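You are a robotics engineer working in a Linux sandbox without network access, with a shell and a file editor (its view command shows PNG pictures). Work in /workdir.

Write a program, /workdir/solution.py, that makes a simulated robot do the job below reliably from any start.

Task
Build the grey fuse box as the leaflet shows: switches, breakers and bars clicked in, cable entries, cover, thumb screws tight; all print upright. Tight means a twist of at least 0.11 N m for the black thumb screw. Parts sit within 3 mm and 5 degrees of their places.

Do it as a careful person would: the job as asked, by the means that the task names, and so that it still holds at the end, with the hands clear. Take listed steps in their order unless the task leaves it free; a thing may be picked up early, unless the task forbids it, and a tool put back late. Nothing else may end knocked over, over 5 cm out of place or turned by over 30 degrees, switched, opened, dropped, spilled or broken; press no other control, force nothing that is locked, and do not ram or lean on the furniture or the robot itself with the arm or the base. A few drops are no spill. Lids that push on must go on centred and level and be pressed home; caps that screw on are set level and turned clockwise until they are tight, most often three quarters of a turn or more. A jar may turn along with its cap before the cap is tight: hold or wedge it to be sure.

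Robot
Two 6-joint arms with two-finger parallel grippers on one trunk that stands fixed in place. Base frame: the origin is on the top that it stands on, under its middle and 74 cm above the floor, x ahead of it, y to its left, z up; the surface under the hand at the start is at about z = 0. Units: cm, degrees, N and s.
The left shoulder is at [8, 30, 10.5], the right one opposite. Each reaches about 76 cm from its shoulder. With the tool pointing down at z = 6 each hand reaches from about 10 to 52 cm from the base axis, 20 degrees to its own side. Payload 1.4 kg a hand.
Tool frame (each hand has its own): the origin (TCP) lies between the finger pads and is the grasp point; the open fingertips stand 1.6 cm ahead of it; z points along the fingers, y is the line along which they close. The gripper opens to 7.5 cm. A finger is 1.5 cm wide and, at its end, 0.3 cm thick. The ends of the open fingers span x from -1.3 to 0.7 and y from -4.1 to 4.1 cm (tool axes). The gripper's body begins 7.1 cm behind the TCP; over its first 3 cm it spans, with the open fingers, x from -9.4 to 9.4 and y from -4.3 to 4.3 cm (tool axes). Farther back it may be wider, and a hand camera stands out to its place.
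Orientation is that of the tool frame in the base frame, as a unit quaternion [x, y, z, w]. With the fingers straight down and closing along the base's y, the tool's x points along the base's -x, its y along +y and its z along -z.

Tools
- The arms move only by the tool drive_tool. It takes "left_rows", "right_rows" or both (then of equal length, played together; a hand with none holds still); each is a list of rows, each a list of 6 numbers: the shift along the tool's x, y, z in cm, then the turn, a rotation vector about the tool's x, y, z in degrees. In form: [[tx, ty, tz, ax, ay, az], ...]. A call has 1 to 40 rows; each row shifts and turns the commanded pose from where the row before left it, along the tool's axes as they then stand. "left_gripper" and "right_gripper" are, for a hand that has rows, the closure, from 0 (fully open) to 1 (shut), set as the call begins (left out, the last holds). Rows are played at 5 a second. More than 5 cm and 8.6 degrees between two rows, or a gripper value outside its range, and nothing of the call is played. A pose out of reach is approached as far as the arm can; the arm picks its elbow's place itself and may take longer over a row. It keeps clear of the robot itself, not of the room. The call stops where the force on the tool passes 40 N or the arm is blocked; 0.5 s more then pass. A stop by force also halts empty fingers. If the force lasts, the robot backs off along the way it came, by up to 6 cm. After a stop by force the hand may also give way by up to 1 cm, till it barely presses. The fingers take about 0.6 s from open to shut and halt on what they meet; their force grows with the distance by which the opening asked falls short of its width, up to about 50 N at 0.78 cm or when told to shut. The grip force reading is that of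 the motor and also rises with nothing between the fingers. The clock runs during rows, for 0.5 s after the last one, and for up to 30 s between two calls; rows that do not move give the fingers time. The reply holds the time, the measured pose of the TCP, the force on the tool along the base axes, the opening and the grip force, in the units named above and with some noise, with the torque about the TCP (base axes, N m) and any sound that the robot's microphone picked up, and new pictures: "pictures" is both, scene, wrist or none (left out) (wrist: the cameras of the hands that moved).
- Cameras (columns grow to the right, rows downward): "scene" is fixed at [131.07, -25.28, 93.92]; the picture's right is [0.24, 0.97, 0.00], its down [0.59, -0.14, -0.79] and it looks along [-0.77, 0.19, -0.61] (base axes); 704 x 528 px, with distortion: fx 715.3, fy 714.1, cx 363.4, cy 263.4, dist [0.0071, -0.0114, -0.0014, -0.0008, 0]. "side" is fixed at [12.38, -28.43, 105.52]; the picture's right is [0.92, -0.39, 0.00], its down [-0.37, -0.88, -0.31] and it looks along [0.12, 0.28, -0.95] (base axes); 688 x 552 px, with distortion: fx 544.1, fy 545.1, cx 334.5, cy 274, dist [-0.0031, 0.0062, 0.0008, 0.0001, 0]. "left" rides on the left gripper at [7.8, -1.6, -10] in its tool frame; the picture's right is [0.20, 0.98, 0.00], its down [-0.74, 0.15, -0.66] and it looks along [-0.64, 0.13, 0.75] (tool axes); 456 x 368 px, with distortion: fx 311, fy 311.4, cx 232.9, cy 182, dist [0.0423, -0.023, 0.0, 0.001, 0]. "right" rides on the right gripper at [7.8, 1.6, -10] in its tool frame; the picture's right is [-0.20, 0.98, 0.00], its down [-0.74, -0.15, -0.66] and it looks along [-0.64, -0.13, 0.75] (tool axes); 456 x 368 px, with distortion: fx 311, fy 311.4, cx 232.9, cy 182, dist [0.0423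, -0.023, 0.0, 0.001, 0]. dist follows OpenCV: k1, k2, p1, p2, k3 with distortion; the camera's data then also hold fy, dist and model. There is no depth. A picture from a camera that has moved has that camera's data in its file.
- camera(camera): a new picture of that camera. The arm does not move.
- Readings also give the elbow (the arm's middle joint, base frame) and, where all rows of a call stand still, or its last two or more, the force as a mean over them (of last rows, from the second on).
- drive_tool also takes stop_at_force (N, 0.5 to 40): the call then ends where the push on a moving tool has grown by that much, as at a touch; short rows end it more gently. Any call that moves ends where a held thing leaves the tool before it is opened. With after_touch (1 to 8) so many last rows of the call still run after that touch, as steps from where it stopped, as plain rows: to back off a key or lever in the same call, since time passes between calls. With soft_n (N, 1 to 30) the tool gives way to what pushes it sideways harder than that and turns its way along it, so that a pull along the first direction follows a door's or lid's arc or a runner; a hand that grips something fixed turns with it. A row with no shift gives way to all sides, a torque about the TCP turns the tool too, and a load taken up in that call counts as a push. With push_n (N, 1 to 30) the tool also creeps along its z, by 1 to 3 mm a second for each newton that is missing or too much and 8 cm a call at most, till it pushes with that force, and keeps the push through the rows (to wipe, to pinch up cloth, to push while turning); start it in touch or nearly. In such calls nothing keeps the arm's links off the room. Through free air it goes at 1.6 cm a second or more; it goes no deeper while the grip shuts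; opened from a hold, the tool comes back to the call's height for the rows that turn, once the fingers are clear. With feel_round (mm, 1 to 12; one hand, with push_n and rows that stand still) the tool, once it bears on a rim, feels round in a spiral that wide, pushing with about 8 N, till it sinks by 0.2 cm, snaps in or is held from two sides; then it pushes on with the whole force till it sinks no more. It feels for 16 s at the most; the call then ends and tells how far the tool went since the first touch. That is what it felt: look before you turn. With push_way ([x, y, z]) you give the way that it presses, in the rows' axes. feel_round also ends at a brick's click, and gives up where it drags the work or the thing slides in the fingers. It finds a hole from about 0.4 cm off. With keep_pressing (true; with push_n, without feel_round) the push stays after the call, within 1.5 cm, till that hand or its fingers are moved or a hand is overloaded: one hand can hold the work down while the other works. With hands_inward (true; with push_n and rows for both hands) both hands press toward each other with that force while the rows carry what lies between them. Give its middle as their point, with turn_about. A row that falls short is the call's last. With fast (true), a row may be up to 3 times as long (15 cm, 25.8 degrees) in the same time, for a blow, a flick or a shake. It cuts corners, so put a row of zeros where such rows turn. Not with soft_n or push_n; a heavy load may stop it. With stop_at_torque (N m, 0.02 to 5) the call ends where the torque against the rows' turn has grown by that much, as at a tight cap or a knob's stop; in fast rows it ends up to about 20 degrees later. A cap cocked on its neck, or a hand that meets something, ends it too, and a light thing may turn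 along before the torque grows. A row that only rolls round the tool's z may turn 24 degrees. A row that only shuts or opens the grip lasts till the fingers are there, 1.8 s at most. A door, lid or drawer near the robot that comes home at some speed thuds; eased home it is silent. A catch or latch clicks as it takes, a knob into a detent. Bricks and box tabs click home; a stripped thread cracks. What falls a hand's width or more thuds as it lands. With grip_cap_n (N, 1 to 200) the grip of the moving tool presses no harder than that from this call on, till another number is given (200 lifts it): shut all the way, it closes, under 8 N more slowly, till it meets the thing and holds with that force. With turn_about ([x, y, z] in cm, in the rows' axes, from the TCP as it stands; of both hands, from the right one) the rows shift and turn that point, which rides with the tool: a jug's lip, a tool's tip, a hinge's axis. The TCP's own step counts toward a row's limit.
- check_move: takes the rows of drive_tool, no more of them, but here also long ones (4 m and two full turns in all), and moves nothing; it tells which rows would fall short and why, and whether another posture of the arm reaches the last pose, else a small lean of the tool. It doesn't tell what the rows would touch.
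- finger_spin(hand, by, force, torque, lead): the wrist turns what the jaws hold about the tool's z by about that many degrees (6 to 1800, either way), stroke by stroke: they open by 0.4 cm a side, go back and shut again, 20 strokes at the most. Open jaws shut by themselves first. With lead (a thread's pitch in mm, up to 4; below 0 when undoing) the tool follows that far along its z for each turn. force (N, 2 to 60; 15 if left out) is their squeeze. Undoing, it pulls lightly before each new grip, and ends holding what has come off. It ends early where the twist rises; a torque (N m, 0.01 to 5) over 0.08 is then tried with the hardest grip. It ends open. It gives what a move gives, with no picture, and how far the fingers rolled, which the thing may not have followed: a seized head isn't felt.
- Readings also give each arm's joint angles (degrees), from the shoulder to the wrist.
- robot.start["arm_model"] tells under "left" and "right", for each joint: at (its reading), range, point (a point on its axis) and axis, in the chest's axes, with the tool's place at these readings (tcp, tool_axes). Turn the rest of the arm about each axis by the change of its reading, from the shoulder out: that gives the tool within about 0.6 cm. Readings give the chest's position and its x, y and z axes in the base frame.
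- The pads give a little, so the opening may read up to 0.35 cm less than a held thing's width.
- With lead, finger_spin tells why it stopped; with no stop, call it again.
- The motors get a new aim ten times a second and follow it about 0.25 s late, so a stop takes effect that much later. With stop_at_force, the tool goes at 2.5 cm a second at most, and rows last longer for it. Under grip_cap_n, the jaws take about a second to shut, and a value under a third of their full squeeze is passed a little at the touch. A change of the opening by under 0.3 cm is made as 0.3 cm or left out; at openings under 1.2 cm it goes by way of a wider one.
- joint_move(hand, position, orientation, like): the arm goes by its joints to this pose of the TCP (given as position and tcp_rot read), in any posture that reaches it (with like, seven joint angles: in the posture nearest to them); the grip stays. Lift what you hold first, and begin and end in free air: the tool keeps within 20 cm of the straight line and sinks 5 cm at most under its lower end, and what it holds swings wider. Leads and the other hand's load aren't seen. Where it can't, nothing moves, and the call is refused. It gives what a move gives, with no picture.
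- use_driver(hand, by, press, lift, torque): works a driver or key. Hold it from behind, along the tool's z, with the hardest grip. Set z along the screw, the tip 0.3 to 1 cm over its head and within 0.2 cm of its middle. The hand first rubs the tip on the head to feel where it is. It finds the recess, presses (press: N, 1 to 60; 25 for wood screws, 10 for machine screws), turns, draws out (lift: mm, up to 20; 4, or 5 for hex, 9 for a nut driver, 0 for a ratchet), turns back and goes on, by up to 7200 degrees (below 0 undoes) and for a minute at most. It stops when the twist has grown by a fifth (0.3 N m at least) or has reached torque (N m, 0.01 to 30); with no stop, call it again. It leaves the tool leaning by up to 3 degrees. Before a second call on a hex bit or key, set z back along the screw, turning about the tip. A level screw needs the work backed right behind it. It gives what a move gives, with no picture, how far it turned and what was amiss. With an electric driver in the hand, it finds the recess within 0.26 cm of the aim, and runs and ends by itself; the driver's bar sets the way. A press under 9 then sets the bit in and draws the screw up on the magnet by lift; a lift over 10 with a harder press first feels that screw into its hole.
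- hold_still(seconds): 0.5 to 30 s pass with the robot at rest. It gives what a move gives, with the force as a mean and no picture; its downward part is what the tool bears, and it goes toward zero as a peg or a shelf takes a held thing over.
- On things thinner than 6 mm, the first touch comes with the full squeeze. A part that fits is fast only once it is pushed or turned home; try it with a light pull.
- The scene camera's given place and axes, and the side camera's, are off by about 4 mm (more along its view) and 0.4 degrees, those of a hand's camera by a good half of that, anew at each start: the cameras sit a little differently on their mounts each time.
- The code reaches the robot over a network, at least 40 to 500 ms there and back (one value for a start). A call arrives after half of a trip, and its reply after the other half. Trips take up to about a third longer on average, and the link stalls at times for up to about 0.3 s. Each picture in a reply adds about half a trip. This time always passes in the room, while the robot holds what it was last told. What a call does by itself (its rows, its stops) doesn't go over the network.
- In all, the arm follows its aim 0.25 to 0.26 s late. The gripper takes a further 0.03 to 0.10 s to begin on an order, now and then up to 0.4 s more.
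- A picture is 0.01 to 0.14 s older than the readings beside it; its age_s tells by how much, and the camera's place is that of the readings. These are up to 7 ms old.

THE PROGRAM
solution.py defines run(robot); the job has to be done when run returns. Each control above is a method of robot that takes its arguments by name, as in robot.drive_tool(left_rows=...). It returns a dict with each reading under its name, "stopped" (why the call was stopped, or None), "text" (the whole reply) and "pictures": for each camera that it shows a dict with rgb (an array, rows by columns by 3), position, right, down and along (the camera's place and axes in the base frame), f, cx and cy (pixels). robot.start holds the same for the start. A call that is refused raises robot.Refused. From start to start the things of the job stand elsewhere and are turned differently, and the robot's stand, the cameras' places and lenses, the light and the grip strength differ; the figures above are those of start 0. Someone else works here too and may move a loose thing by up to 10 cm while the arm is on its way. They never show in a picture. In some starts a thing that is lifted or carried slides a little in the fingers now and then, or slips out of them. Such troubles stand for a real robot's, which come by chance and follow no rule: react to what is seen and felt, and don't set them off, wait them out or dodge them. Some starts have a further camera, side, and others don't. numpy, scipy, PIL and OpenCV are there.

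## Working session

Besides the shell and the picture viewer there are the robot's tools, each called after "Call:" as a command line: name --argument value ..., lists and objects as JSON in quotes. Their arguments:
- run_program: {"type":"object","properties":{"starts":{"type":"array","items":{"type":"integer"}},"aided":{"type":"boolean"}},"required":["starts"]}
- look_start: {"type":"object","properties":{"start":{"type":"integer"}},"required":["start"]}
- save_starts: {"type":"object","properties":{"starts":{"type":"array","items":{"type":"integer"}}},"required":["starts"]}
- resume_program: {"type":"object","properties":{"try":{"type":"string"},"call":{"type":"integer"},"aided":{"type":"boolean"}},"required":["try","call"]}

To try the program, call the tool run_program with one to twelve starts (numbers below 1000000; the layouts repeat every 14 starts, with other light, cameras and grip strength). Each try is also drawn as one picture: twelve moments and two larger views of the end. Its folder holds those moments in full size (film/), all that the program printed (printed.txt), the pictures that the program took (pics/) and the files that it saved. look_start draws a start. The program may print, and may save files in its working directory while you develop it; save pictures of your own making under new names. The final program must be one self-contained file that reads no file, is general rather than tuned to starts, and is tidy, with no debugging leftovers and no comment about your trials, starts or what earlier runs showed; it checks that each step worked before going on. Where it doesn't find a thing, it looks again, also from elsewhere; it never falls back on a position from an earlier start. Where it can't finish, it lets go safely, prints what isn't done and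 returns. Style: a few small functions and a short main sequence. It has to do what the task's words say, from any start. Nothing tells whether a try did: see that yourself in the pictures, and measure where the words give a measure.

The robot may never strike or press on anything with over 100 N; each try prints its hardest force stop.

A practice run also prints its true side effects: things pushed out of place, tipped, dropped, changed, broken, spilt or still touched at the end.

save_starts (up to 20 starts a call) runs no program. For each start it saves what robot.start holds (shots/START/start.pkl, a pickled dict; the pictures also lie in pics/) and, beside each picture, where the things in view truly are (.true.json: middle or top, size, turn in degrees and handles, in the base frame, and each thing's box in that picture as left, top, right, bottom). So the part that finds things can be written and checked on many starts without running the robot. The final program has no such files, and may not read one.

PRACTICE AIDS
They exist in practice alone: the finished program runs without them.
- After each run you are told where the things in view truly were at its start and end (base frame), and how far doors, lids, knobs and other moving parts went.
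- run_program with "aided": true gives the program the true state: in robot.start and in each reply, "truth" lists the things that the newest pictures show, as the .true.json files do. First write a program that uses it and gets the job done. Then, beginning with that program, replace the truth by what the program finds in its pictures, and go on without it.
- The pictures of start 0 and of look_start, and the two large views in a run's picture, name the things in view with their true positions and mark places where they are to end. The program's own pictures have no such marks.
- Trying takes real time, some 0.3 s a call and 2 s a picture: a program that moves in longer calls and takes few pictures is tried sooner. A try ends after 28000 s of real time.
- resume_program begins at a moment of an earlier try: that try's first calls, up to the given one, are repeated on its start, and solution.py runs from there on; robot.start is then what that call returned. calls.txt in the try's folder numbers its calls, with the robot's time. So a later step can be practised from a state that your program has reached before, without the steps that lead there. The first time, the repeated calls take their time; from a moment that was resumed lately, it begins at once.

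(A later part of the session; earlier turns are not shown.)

View /workdir/v/m.png

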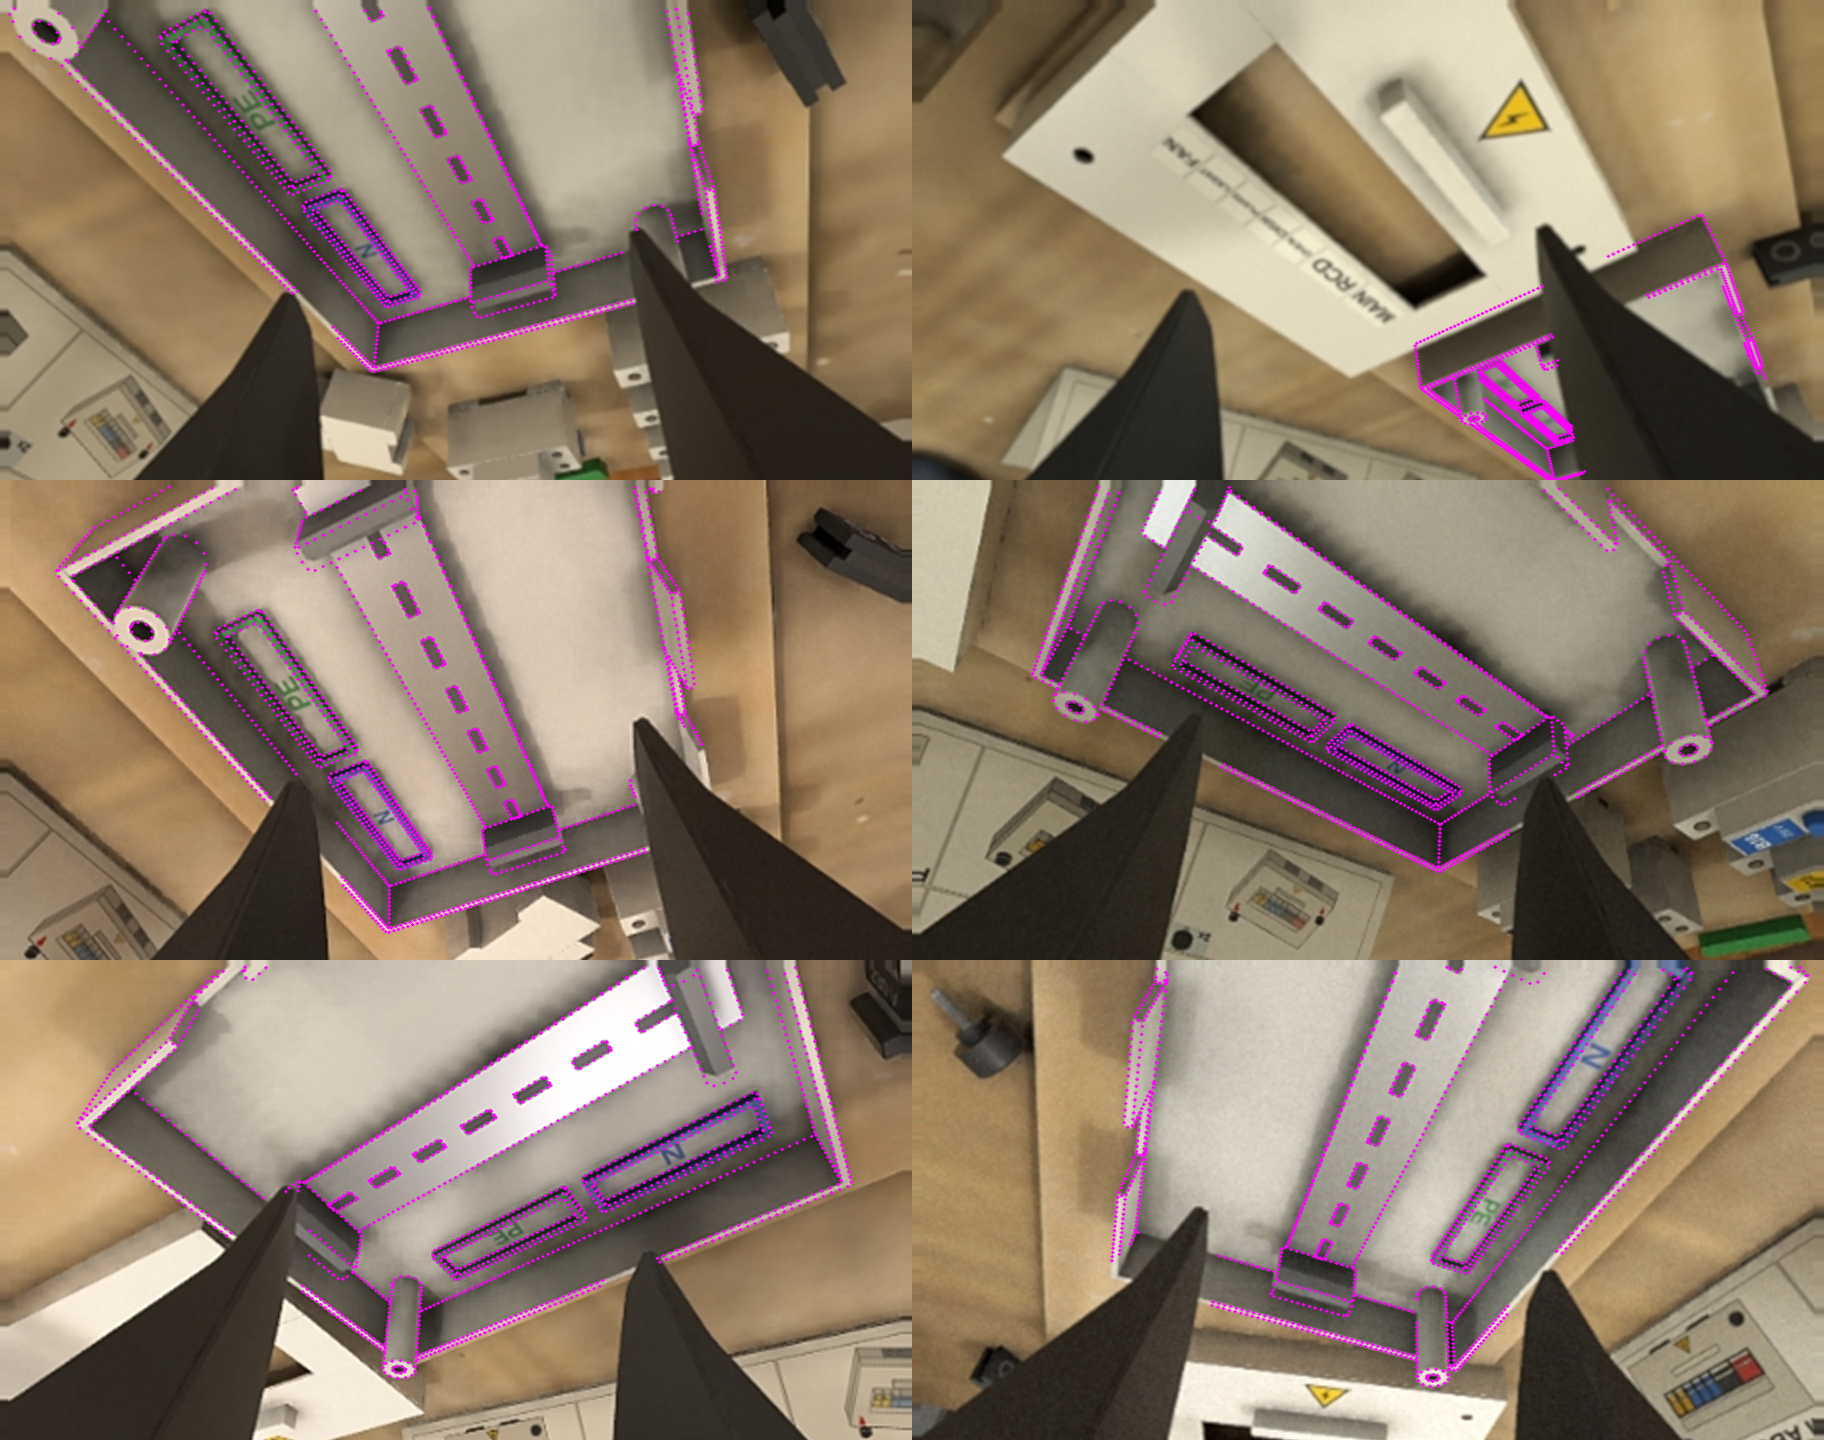

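```bash
cd /workdir; ls -la . dev runs
```

```text
.:
total 40
drwxr-xr-x  8 agent agent 4096 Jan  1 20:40 .
drwxr-xr-x 22 root  root  4096 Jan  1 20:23 ..
drwxr-xr-x  3 agent agent 4096 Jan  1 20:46 dev
drwxr-xr-x  2 agent agent 4096 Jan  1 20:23 pics
drwxr-xr-x 12 agent agent 4096 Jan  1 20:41 runs
drwxr-xr-x 16 agent agent 4096 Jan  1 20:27 shots
-rw-r--r--  1 agent agent  845 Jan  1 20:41 solution.py
drwxr-xr-x  3 agent agent 4096 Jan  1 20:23 start0
drwxr-xr-x  2 agent agent 4096 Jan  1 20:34 v

dev:
total 104
drwxr-xr-x 3 agent agent  4096 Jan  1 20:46 .
drwxr-xr-x 8 agent agent  4096 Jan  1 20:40 ..
drwxr-xr-x 2 agent agent  4096 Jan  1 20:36 __pycache__
-rw-r--r-- 1 agent agent  2129 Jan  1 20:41 ba0.py
-rw-r--r-- 1 agent agent 47708 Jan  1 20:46 boxobs.pkl
-rw-r--r-- 1 agent agent  2174 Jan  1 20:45 fitbox.py
-rw-r--r-- 1 agent agent  1210 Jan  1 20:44 fitfing.py
-rw-r--r-- 1 agent agent  1736 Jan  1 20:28 kin.py
-rw-r--r-- 1 agent agent  7443 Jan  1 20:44 models0.py
-rw-r--r-- 1 agent agent   801 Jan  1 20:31 mont.py
-rw-r--r-- 1 agent agent  3399 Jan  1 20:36 mv.py
-rw-r--r-- 1 agent agent   510 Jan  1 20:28 reach.py
-rw-r--r-- 1 agent agent  7879 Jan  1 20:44 vis0.py

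runs:
total 48
drwxr-xr-x 12 agent agent 4096 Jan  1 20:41 .
drwxr-xr-x  8 agent agent 4096 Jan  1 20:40 ..
drwxr-xr-x  4 agent agent 4096 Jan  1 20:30 002_start0
drwxr-xr-x  4 agent agent 4096 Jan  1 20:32 003_start0
drwxr-xr-x  4 agent agent 4096 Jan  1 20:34 004_start0
drwxr-xr-x  4 agent agent 4096 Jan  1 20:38 005_start1
drwxr-xr-x  4 agent agent 4096 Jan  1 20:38 005_start2
drwxr-xr-x  4 agent agent 4096 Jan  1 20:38 005_start3
drwxr-xr-x  4 agent agent 4096 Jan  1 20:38 005_start4
drwxr-xr-x  4 agent agent 4096 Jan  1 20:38 005_start5
drwxr-xr-x  4 agent agent 4096 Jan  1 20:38 005_start7
drwxr-xr-x  4 agent agent 4096 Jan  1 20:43 006_start2
```

```bash
cd /workdir/dev; cat kin.py mv.py vis0.py
```

```text
import numpy as np
from scipy.spatial.transform import Rotation as Rot

def rotv(v, deg=True):
    return Rot.from_rotvec(np.asarray(v, float), degrees=deg).as_matrix()
def logr(R):
    return Rot.from_matrix(R).as_rotvec(degrees=True)
def pose(R=None, p=(0,0,0)):
    T=np.eye(4)
    if R is not None: T[:3,:3]=R
    T[:3,3]=p
    return T
def inv(T):
    return pose(T[:3,:3].T, -T[:3,:3].T@T[:3,3])
def Rx(a): return rotv([a,0,0])
def Ry(a): return rotv([0,a,0])
def Rz(a): return rotv([0,0,a])
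DOWN=np.diag([-1.,1,-1])
class Kin:
    def __init__(s, m, chest=(0,0,10.5)):
        k=[0,1,3,4,5,6]
        s.at=np.array(m['at'])[k]; s.rng=np.array(m['range'])[k]
        s.pt=np.array(m['point'])[k]+chest; s.ax=np.array(m['axis'])[k]
        s.ax/=np.linalg.norm(s.ax,axis=1)[:,None]
        s.T0=pose(Rot.from_matrix(np.array(m['tool_axes']).T).as_matrix(), np.array(m['tcp'])+chest)
    def fk(s,q,full=False):
        T=np.eye(4); P=[];A=[]
        for i in range(6):
            P.append(T[:3,:3]@s.pt[i]+T[:3,3]); A.append(T[:3,:3]@s.ax[i])
            R=rotv(s.ax[i]*(q[i]-s.at[i]))
            T=T@pose(R,s.pt[i]-R@s.pt[i])
        T=T@s.T0
        return (T,np.array(P),np.array(A)) if full else T
    def ik(s,T,q0=None,it=40):
        q=np.array(s.at if q0 is None else q0,float)
        for _ in range(it):
            C,P,A=s.fk(q,True)
            e=np.r_[T[:3,3]-C[:3,3], np.radians(logr(T[:3,:3]@C[:3,:3].T))*20]
            if np.linalg.norm(e)<0.01: break
            J=np.vstack([np.cross(A,C[:3,3]-P).T, A.T*20])
            d=np.degrees(np.linalg.solve(J.T@J+0.5*np.eye(6),J.T@e))
            d*=min(1,25/max(abs(d).max(),1e-9))
            q=np.clip(q+d,s.rng[:,0],s.rng[:,1])
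        return q,np.linalg.norm(e)
import numpy as np, pickle
from kin import *
from scipy.spatial.transform import Rotation as Rot, Slerp
np.set_printoptions(precision=2,suppress=True,linewidth=200)
class Arm:
    def __init__(s,robot,side):
        s.robot=robot; s.side=side; s.kin=Kin(robot.start['arm_model'][side]) if 'arm_model' in robot.start else None
        s.take(robot.start); s.cmd=s.T.copy()
    def take(s,r):
        s.r=r
        s.T=pose(Rot.from_quat(r[s.side+'_tcp_rot']).as_matrix(), r[s.side+'_position'])
        s.q=np.array(r[s.side+'_joint angles'])[[0,1,3,4,5,6]]
    def rows(s,T,step=4.5,ang=8):
        A=s.cmd; d=T[:3,3]-A[:3,3]; w=logr(A[:3,:3].T@T[:3,:3])
        n=int(max(1,np.ceil(np.linalg.norm(d)/step),np.ceil(np.linalg.norm(w)/ang)))
        out=[];P=A
        for i in range(1,n+1):
            N=pose(A[:3,:3]@rotv(w*i/n),A[:3,3]+d*i/n)
            D=inv(P)@N; out.append([*map(float,D[:3,3]),*map(float,logr(D[:3,:3]))]); P=N
        return out
    def go(s,T,step=4.0,ang=8,still=1,grip=None,**kw):
        rows=s.rows(T,step,ang)+[[0.]*6]*still
        if grip is not None: kw[s.side+'_gripper']=grip
        r=s.robot.drive_tool(**{s.side+'_rows':rows},**kw)
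        s.take(r); s.cmd=T.copy()
        print(s.side,'cmd',T[:3,3],'err',s.T[:3,3]-T[:3,3],logr(s.T[:3,:3]@T[:3,:3].T),'q',s.q,'F',r[s.side+'_ft_force'],'w',r[s.side+'_gripper_width'],'t',r['time_s'],r['stopped'])
        return r
def tool(p,yaw=0,pitch=0,roll=0):
    return pose(Rz(yaw)@Ry(-pitch)@Rx(roll)@DOWN,p)
def campose(pic):
    return pose(Rot.from_matrix(np.array([pic['right'],pic['down'],pic['along']]).T).as_matrix(),pic['position'])
SH={'left':np.array([6,30.]),'right':np.array([6,-30.])}
def mount(robot,side):
    r=robot.start
    T=pose(Rot.from_quat(r[side+'_tcp_rot']).as_matrix(), r[side+'_position'])
    return inv(T)@campose(r['pictures'][side])
def look_pose(arm,M,target,dist,dyaw=0,pitch=0,roll=0,px=(228,90)):
    """tool pose which shows target at px from dist"""
    t=np.array(target,float); d=t[:2]-SH[arm.side]
    yaw=np.degrees(np.arctan2(d[1],d[0]))+dyaw
    T=tool([0,0,0],yaw,pitch,roll)
    v=np.array([(px[0]-233)/311,(px[1]-182)/311,1]); v*=dist/np.linalg.norm(v)
    T[:3,3]=t-T[:3,:3]@(M[:3,:3]@v+M[:3,3])
    return T
def ok(arm,T,margin=2):
    q,e=arm.kin.ik(T,arm.q)
    return e<0.05 and (q>arm.kin.rng[:,0]+margin).all() and (q<arm.kin.rng[:,1]-margin).all()
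def jgo(arm,T,grip=None,**kw):
    """joint space path"""
    q0,_=arm.kin.ik(arm.cmd,arm.q); q1,e=arm.kin.ik(T,q0)
    for n in range(1,39):
        P=[arm.cmd]+[arm.kin.fk(q0+(q1-q0)*i/n) for i in range(1,n)]+[T]
        D=[inv(a)@b for a,b in zip(P,P[1:])]
        rows=[[*map(float,d[:3,3]),*map(float,logr(d[:3,:3]))] for d in D]
        if max(np.linalg.norm(r[:3]) for r in rows)<4.2 and max(np.linalg.norm(r[3:]) for r in rows)<8.2: break
    if grip is not None: kw[arm.side+'_gripper']=grip
    r=arm.robot.drive_tool(**{arm.side+'_rows':rows+[[0.]*6]},**kw)
    arm.take(r); arm.cmd=T.copy()
    print(arm.side,'cmd',T[:3,3],'err',arm.T[:3,3]-T[:3,3],logr(arm.T[:3,:3]@T[:3,:3].T),'q',arm.q,'t',r['time_s'],r['stopped'])
    return r
def keep(r,name):
    pickle.dump(r,open(name+'.pkl','wb'))
def best_look(A,M,target,dist,dyaw,zmin=11.5,px=(228,90),pitches=range(-30,50,5),roll=0):
    for p in pitches:
        T=look_pose(A,M,target,dist,dyaw,p,roll,px)
        if T[2,3]>=zmin and ok(A,T): return T
import numpy as np, cv2
from scipy.spatial import ConvexHull
from kin import *
def block(x0,x1,y0,y1,z0,z1):
    return np.array([[x,y,z] for x in (x0,x1) for y in (y0,y1) for z in (z0,z1)],float)
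def drum(x,y,r,z0,z1,n=16):
    a=np.arange(n)*2*np.pi/n
    r=r*2/(1+np.cos(np.pi/n))
    return np.array([[x+r*np.cos(t),y+r*np.sin(t),z] for t in a for z in (z0,z1)])
class Shape:
    def __init__(s,solids,gap=0.3,like=None):
        s.solids=solids
        planes=[];s.first=[];col=[];E=[];own=[]
        s.topo=[]
        for k,(V,c) in enumerate(solids):
            H=ConvexHull(V)
            eq=H.equations
            face=np.array([np.argmax(np.abs(eq-e).max(1)<1e-5) for e in eq])
            ids,face=np.unique(face,return_inverse=True)
            base=len(planes); s.first.append(base)
            planes+=list(eq[ids]); col+=[c]*len(ids); own+=[k]*len(ids)
            for i,nb in enumerate(H.neighbors):
                for m,j in enumerate(nb):
                    if j>i and face[i]!=face[j]:
                        a,b=np.delete(H.simplices[i],m)
                        n=int(max(1,round(np.linalg.norm(V[a]-V[b])/gap)))
                        for u in (np.arange(n)+.5)/n: E.append((k,a,b,u,base+face[i],base+face[j]))
        s.planes=np.array(planes); s.col=np.array(col,float); s.own=np.array(own); s.first=np.array(s.first)
        s.E=E; s.faces=np.array([e[4:] for e in E])
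        s.pts,s.tan=s.points(solids)
    def points(s,solids):
        A=np.array([solids[k][0][a] for k,a,b,u,_,_ in s.E]); B=np.array([solids[k][0][b] for k,a,b,u,_,_ in s.E])
        u=np.array([e[3] for e in s.E])[:,None]
        return A+(B-A)*u,(B-A)/np.linalg.norm(B-A,axis=1)[:,None]
def cast(items,dirs):
    """items: (shape, pose in camera). returns depth, normal, colour"""
    best=np.full(len(dirs),np.inf); nrm=np.zeros((len(dirs),3)); col=np.zeros((len(dirs),3)); who=np.full(len(dirs),-1)
    dirs=dirs.astype(np.float32)
    for w,(S,T) in enumerate(items):
        N=S.planes[:,:3]@T[:3,:3].T; d=(N@T[:3,3]-S.planes[:,3]).astype(np.float32)
        den=dirs@N.T.astype(np.float32); den[den==0]=1e-9
        t=d/den
        enter=np.where(den<0,t,-np.inf)
        tn=np.maximum.reduceat(enter,S.first,axis=1); tf=np.minimum.reduceat(np.where(den>0,t,np.inf),S.first,axis=1)
        tn[(tn>tf)|(tn<0)]=np.inf
        k=tn.argmin(1); z=tn[np.arange(len(k)),k]
        m=np.flatnonzero(z<best)
        p=(enter[m]==z[m,None]).argmax(1)
        best[m]=z[m]; nrm[m]=N[p]; col[m]=S.col[p]; who[m]=w
    return best,nrm,col,who
GAM=[1.0]
class View:
    def __init__(s,pic):
        s.K=np.array([[pic['f'],0,pic['cx']],[0,pic.get('fy',pic['f']),pic['cy']],[0,0,1]])
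        h,w=pic['rgb'].shape[:2]
        mx,my=cv2.initUndistortRectifyMap(s.K,np.array(pic.get('dist',[0]*5),float),None,s.K,(w,h),cv2.CV_32FC1)
        s.rgb=cv2.remap(np.ascontiguousarray(pic['rgb']),mx,my,cv2.INTER_CUBIC,borderMode=cv2.BORDER_REPLICATE)
        s.T=pose(Rot.from_matrix(np.array([pic['right'],pic['down'],pic['along']]).T).as_matrix(),pic['position'])
        s.feat=feature(cv2.GaussianBlur(s.rgb.astype(np.float32),(0,0),0.6))
        s.size=np.array([w,h]); s.soft=cv2.GaussianBlur((255*(s.rgb/255.)**GAM[0]).astype(np.float32),(0,0),0.5)
    def px(s,P):
        return P[...,:2]/P[...,2:]*[s.K[0,0],s.K[1,1]]+s.K[:2,2]
    def ray(s,uv):
        uv=np.asarray(uv,float)
        return np.concatenate([(uv-s.K[:2,2])/[s.K[0,0],s.K[1,1]],np.ones(uv.shape[:-1]+(1,))],-1)
MIX=np.array([[.33,.34,.33],[1,0,-1],[-.7,1.4,-.7]],np.float32)
def feature(rgb):
    return np.log(rgb+25).astype(np.float32)@MIX.T
WOOD=(175,140,95)
def shade(col,nrm,hit,up):
    k=nrm@up
    c=col*(0.55+0.45*np.maximum(k,0)+0.1*np.minimum(k,0))[:,None]
    c[~hit]=WOOD
    return feature(c)
def outline(view,items,n=1):
    """visible edge samples of the first item"""
    S,T=items[0]
    P=S.pts@T[:3,:3].T+T[:3,3]
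    N=S.planes[:,:3]@T[:3,:3].T
    front=(N@T[:3,3]-S.planes[:,3])<0
    uv=view.px(P)
    i=np.flatnonzero(front[S.faces].any(1)&(P[:,2]>2)&(uv>3).all(1)&(uv<view.size-4).all(1))
    P=P[i];uv=uv[i]
    t=view.px(P+0.01*S.tan[i]@T[:3,:3].T)-uv
    ln=np.linalg.norm(t,axis=1)+1e-9
    nv=np.c_[-t[:,1],t[:,0]]/ln[:,None]
    z,nr,col,who=cast(items,view.ray(np.r_[uv-0.3*nv,uv+0.3*nv]))
    up=view.T[2,:3]
    f=shade(col,nr,who>=0,up)
    k=len(i)
    dz=np.clip(z.reshape(2,k)-P[:,2],-9,9)
    on=(np.abs(dz)<0.25).any(0)&(dz>-0.4).all(0)
    step=f[k:]-f[:k]
    real=(np.abs(step).max(1)>0.12)|((nr[:k]*nr[k:]).sum(1)<0.8)|(np.abs(dz).max(0)>0.5)
    m=on&real&(ln*100>0.2*view.K[0,0]/P[:,2])
    return i[m],uv[m],nv[m],step[m]
def profiles(view,uv,nv,step,reach):
    s=np.arange(-reach-1,reach+1.01,0.5)
    tv=np.c_[nv[:,1],-nv[:,0]]
    f=0
    for o in (-1.2,0,1.2):
        xy=(uv[:,None]+o*tv[:,None]+s[None,:,None]*nv[:,None]).astype(np.float32)
        f=f+cv2.remap(view.soft,xy,None,cv2.INTER_LINEAR,borderMode=cv2.BORDER_REPLICATE)/3
    g=((f[:,4:]-f[:,:-4])/(f.mean(1,keepdims=True)+25))@MIX.T
    sure=(np.abs(step)>[0.3,0.25,0.25])[:,None]
    sg=g*np.sign(step)[:,None]
    resp=np.where(sure,sg,np.abs(g)*0.6).sum(2)
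    return s[2:-2],resp
def match(view,uv,nv,step,reach):
    s,r=profiles(view,uv,nv,step,reach)
    peak=np.zeros_like(r,bool); peak[:,1:-1]=(r[:,1:-1]>=r[:,:-2])&(r[:,1:-1]>r[:,2:])
    q=np.where(peak,np.maximum(r,0)/(np.maximum(r,0)+0.15),0)*np.exp(-0.5*(s/reach)**2)
    j=q.argmax(1).clip(1,len(s)-2); k=np.arange(len(j))
    a,b,c=r[k,j-1],r[k,j],r[k,j+1]
    off=s[j]+0.25*np.clip((a-c)/np.minimum(a-2*b+c,-1e-6),-1,1)
    w=np.where(q[k,j]>0,np.clip((b-0.04)/0.2,0,1),0)
    return off,w
def jac(view,P,nv,c):
    """d(offset along nv)/d(shift, turn about c), camera frame"""
    f=view.K[0,0]
    g=np.c_[nv*f,-(nv*P[:,:2]).sum(1)*f/P[:,2]]/P[:,2:]
    return np.c_[g,np.cross(P-c,g)]
def fit(view,items,reaches=(12,8,5,3,2,2),sig=(2,6)):
    S,T=items[0]; T0=T.copy(); T=T.copy()
    W=np.r_[[1/sig[0]]*3,[1/np.radians(sig[1])]*3]**2
    mid=S.pts.mean(0)
    for reach in reaches:
        i,uv,nv,step=outline(view,[(S,T)]+items[1:])
        if len(i)<8: return T,0,0
        off,w=match(view,uv,nv,step,reach)
        tgt=(uv*nv).sum(1)+off
        for _ in range(4):
            P=S.pts[i]@T[:3,:3].T+T[:3,3]; c=T[:3,:3]@mid+T[:3,3]
            r=tgt-(view.px(P)*nv).sum(1)
            ww=w/(1+(r/(0.25*reach))**2)**2
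            J=jac(view,P,nv,c)
            e0=np.r_[T0[:3,:3]@mid+T0[:3,3]-c,np.radians(logr(T0[:3,:3]@T[:3,:3].T))]
            d=np.linalg.solve(J.T@(J*ww[:,None])+np.diag(W)*4,J.T@(ww*r)+4*W*e0)
            R=rotv(d[3:],False); T=pose(R,c+d[:3]-R@c)@T
    return T,float((w*(np.abs(r)<1)).mean()),len(i)
def draw(view,items,scale=3,img=None,colr=(255,0,255),lines=False):
    if img is None: img=cv2.resize(view.rgb[...,::-1],None,fx=scale,fy=scale,interpolation=cv2.INTER_CUBIC)
    i,uv,nv,step=outline(view,items)
    for p in uv:
        cv2.circle(img,tuple(np.round(((p+.5)*scale-.5)*8).astype(int)),8,colr,-1,cv2.LINE_AA,3)
    return img
def grid(img,scale,off=(0,0),stepx=20):
    h,w=img.shape[:2]
    for x in range(-(-off[0]//stepx)*stepx,off[0]+int(w/scale),stepx):
        X=int((x-off[0]+.5)*scale); cv2.line(img,(X,0),(X,8),(0,255,255),1); cv2.putText(img,str(x),(X-10,20),0,0.35,(0,255,255),1)
    for y in range(-(-off[1]//stepx)*stepx,off[1]+int(h/scale),stepx):
        Y=int((y-off[1]+.5)*scale); cv2.line(img,(0,Y),(8,Y),(0,255,255),1); cv2.putText(img,str(y),(10,Y+4),0,0.35,(0,255,255),1)
    return img
def load(f):
    import pickle
    r=pickle.load(open(f,'rb'))
    side=[k for k in r['pictures'] if k in('left','right')][0]
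    v=View(r['pictures'][side]); v.r=r; v.side=side; v.f=f
    v.tcp=pose(Rot.from_quat(r[side+'_tcp_rot']).as_matrix(), r[side+'_position'])
    v.q=np.array(r[side+'_joint angles'])[[0,1,3,4,5,6]]
    v.width=r[side+'_gripper_width']
    return v
```

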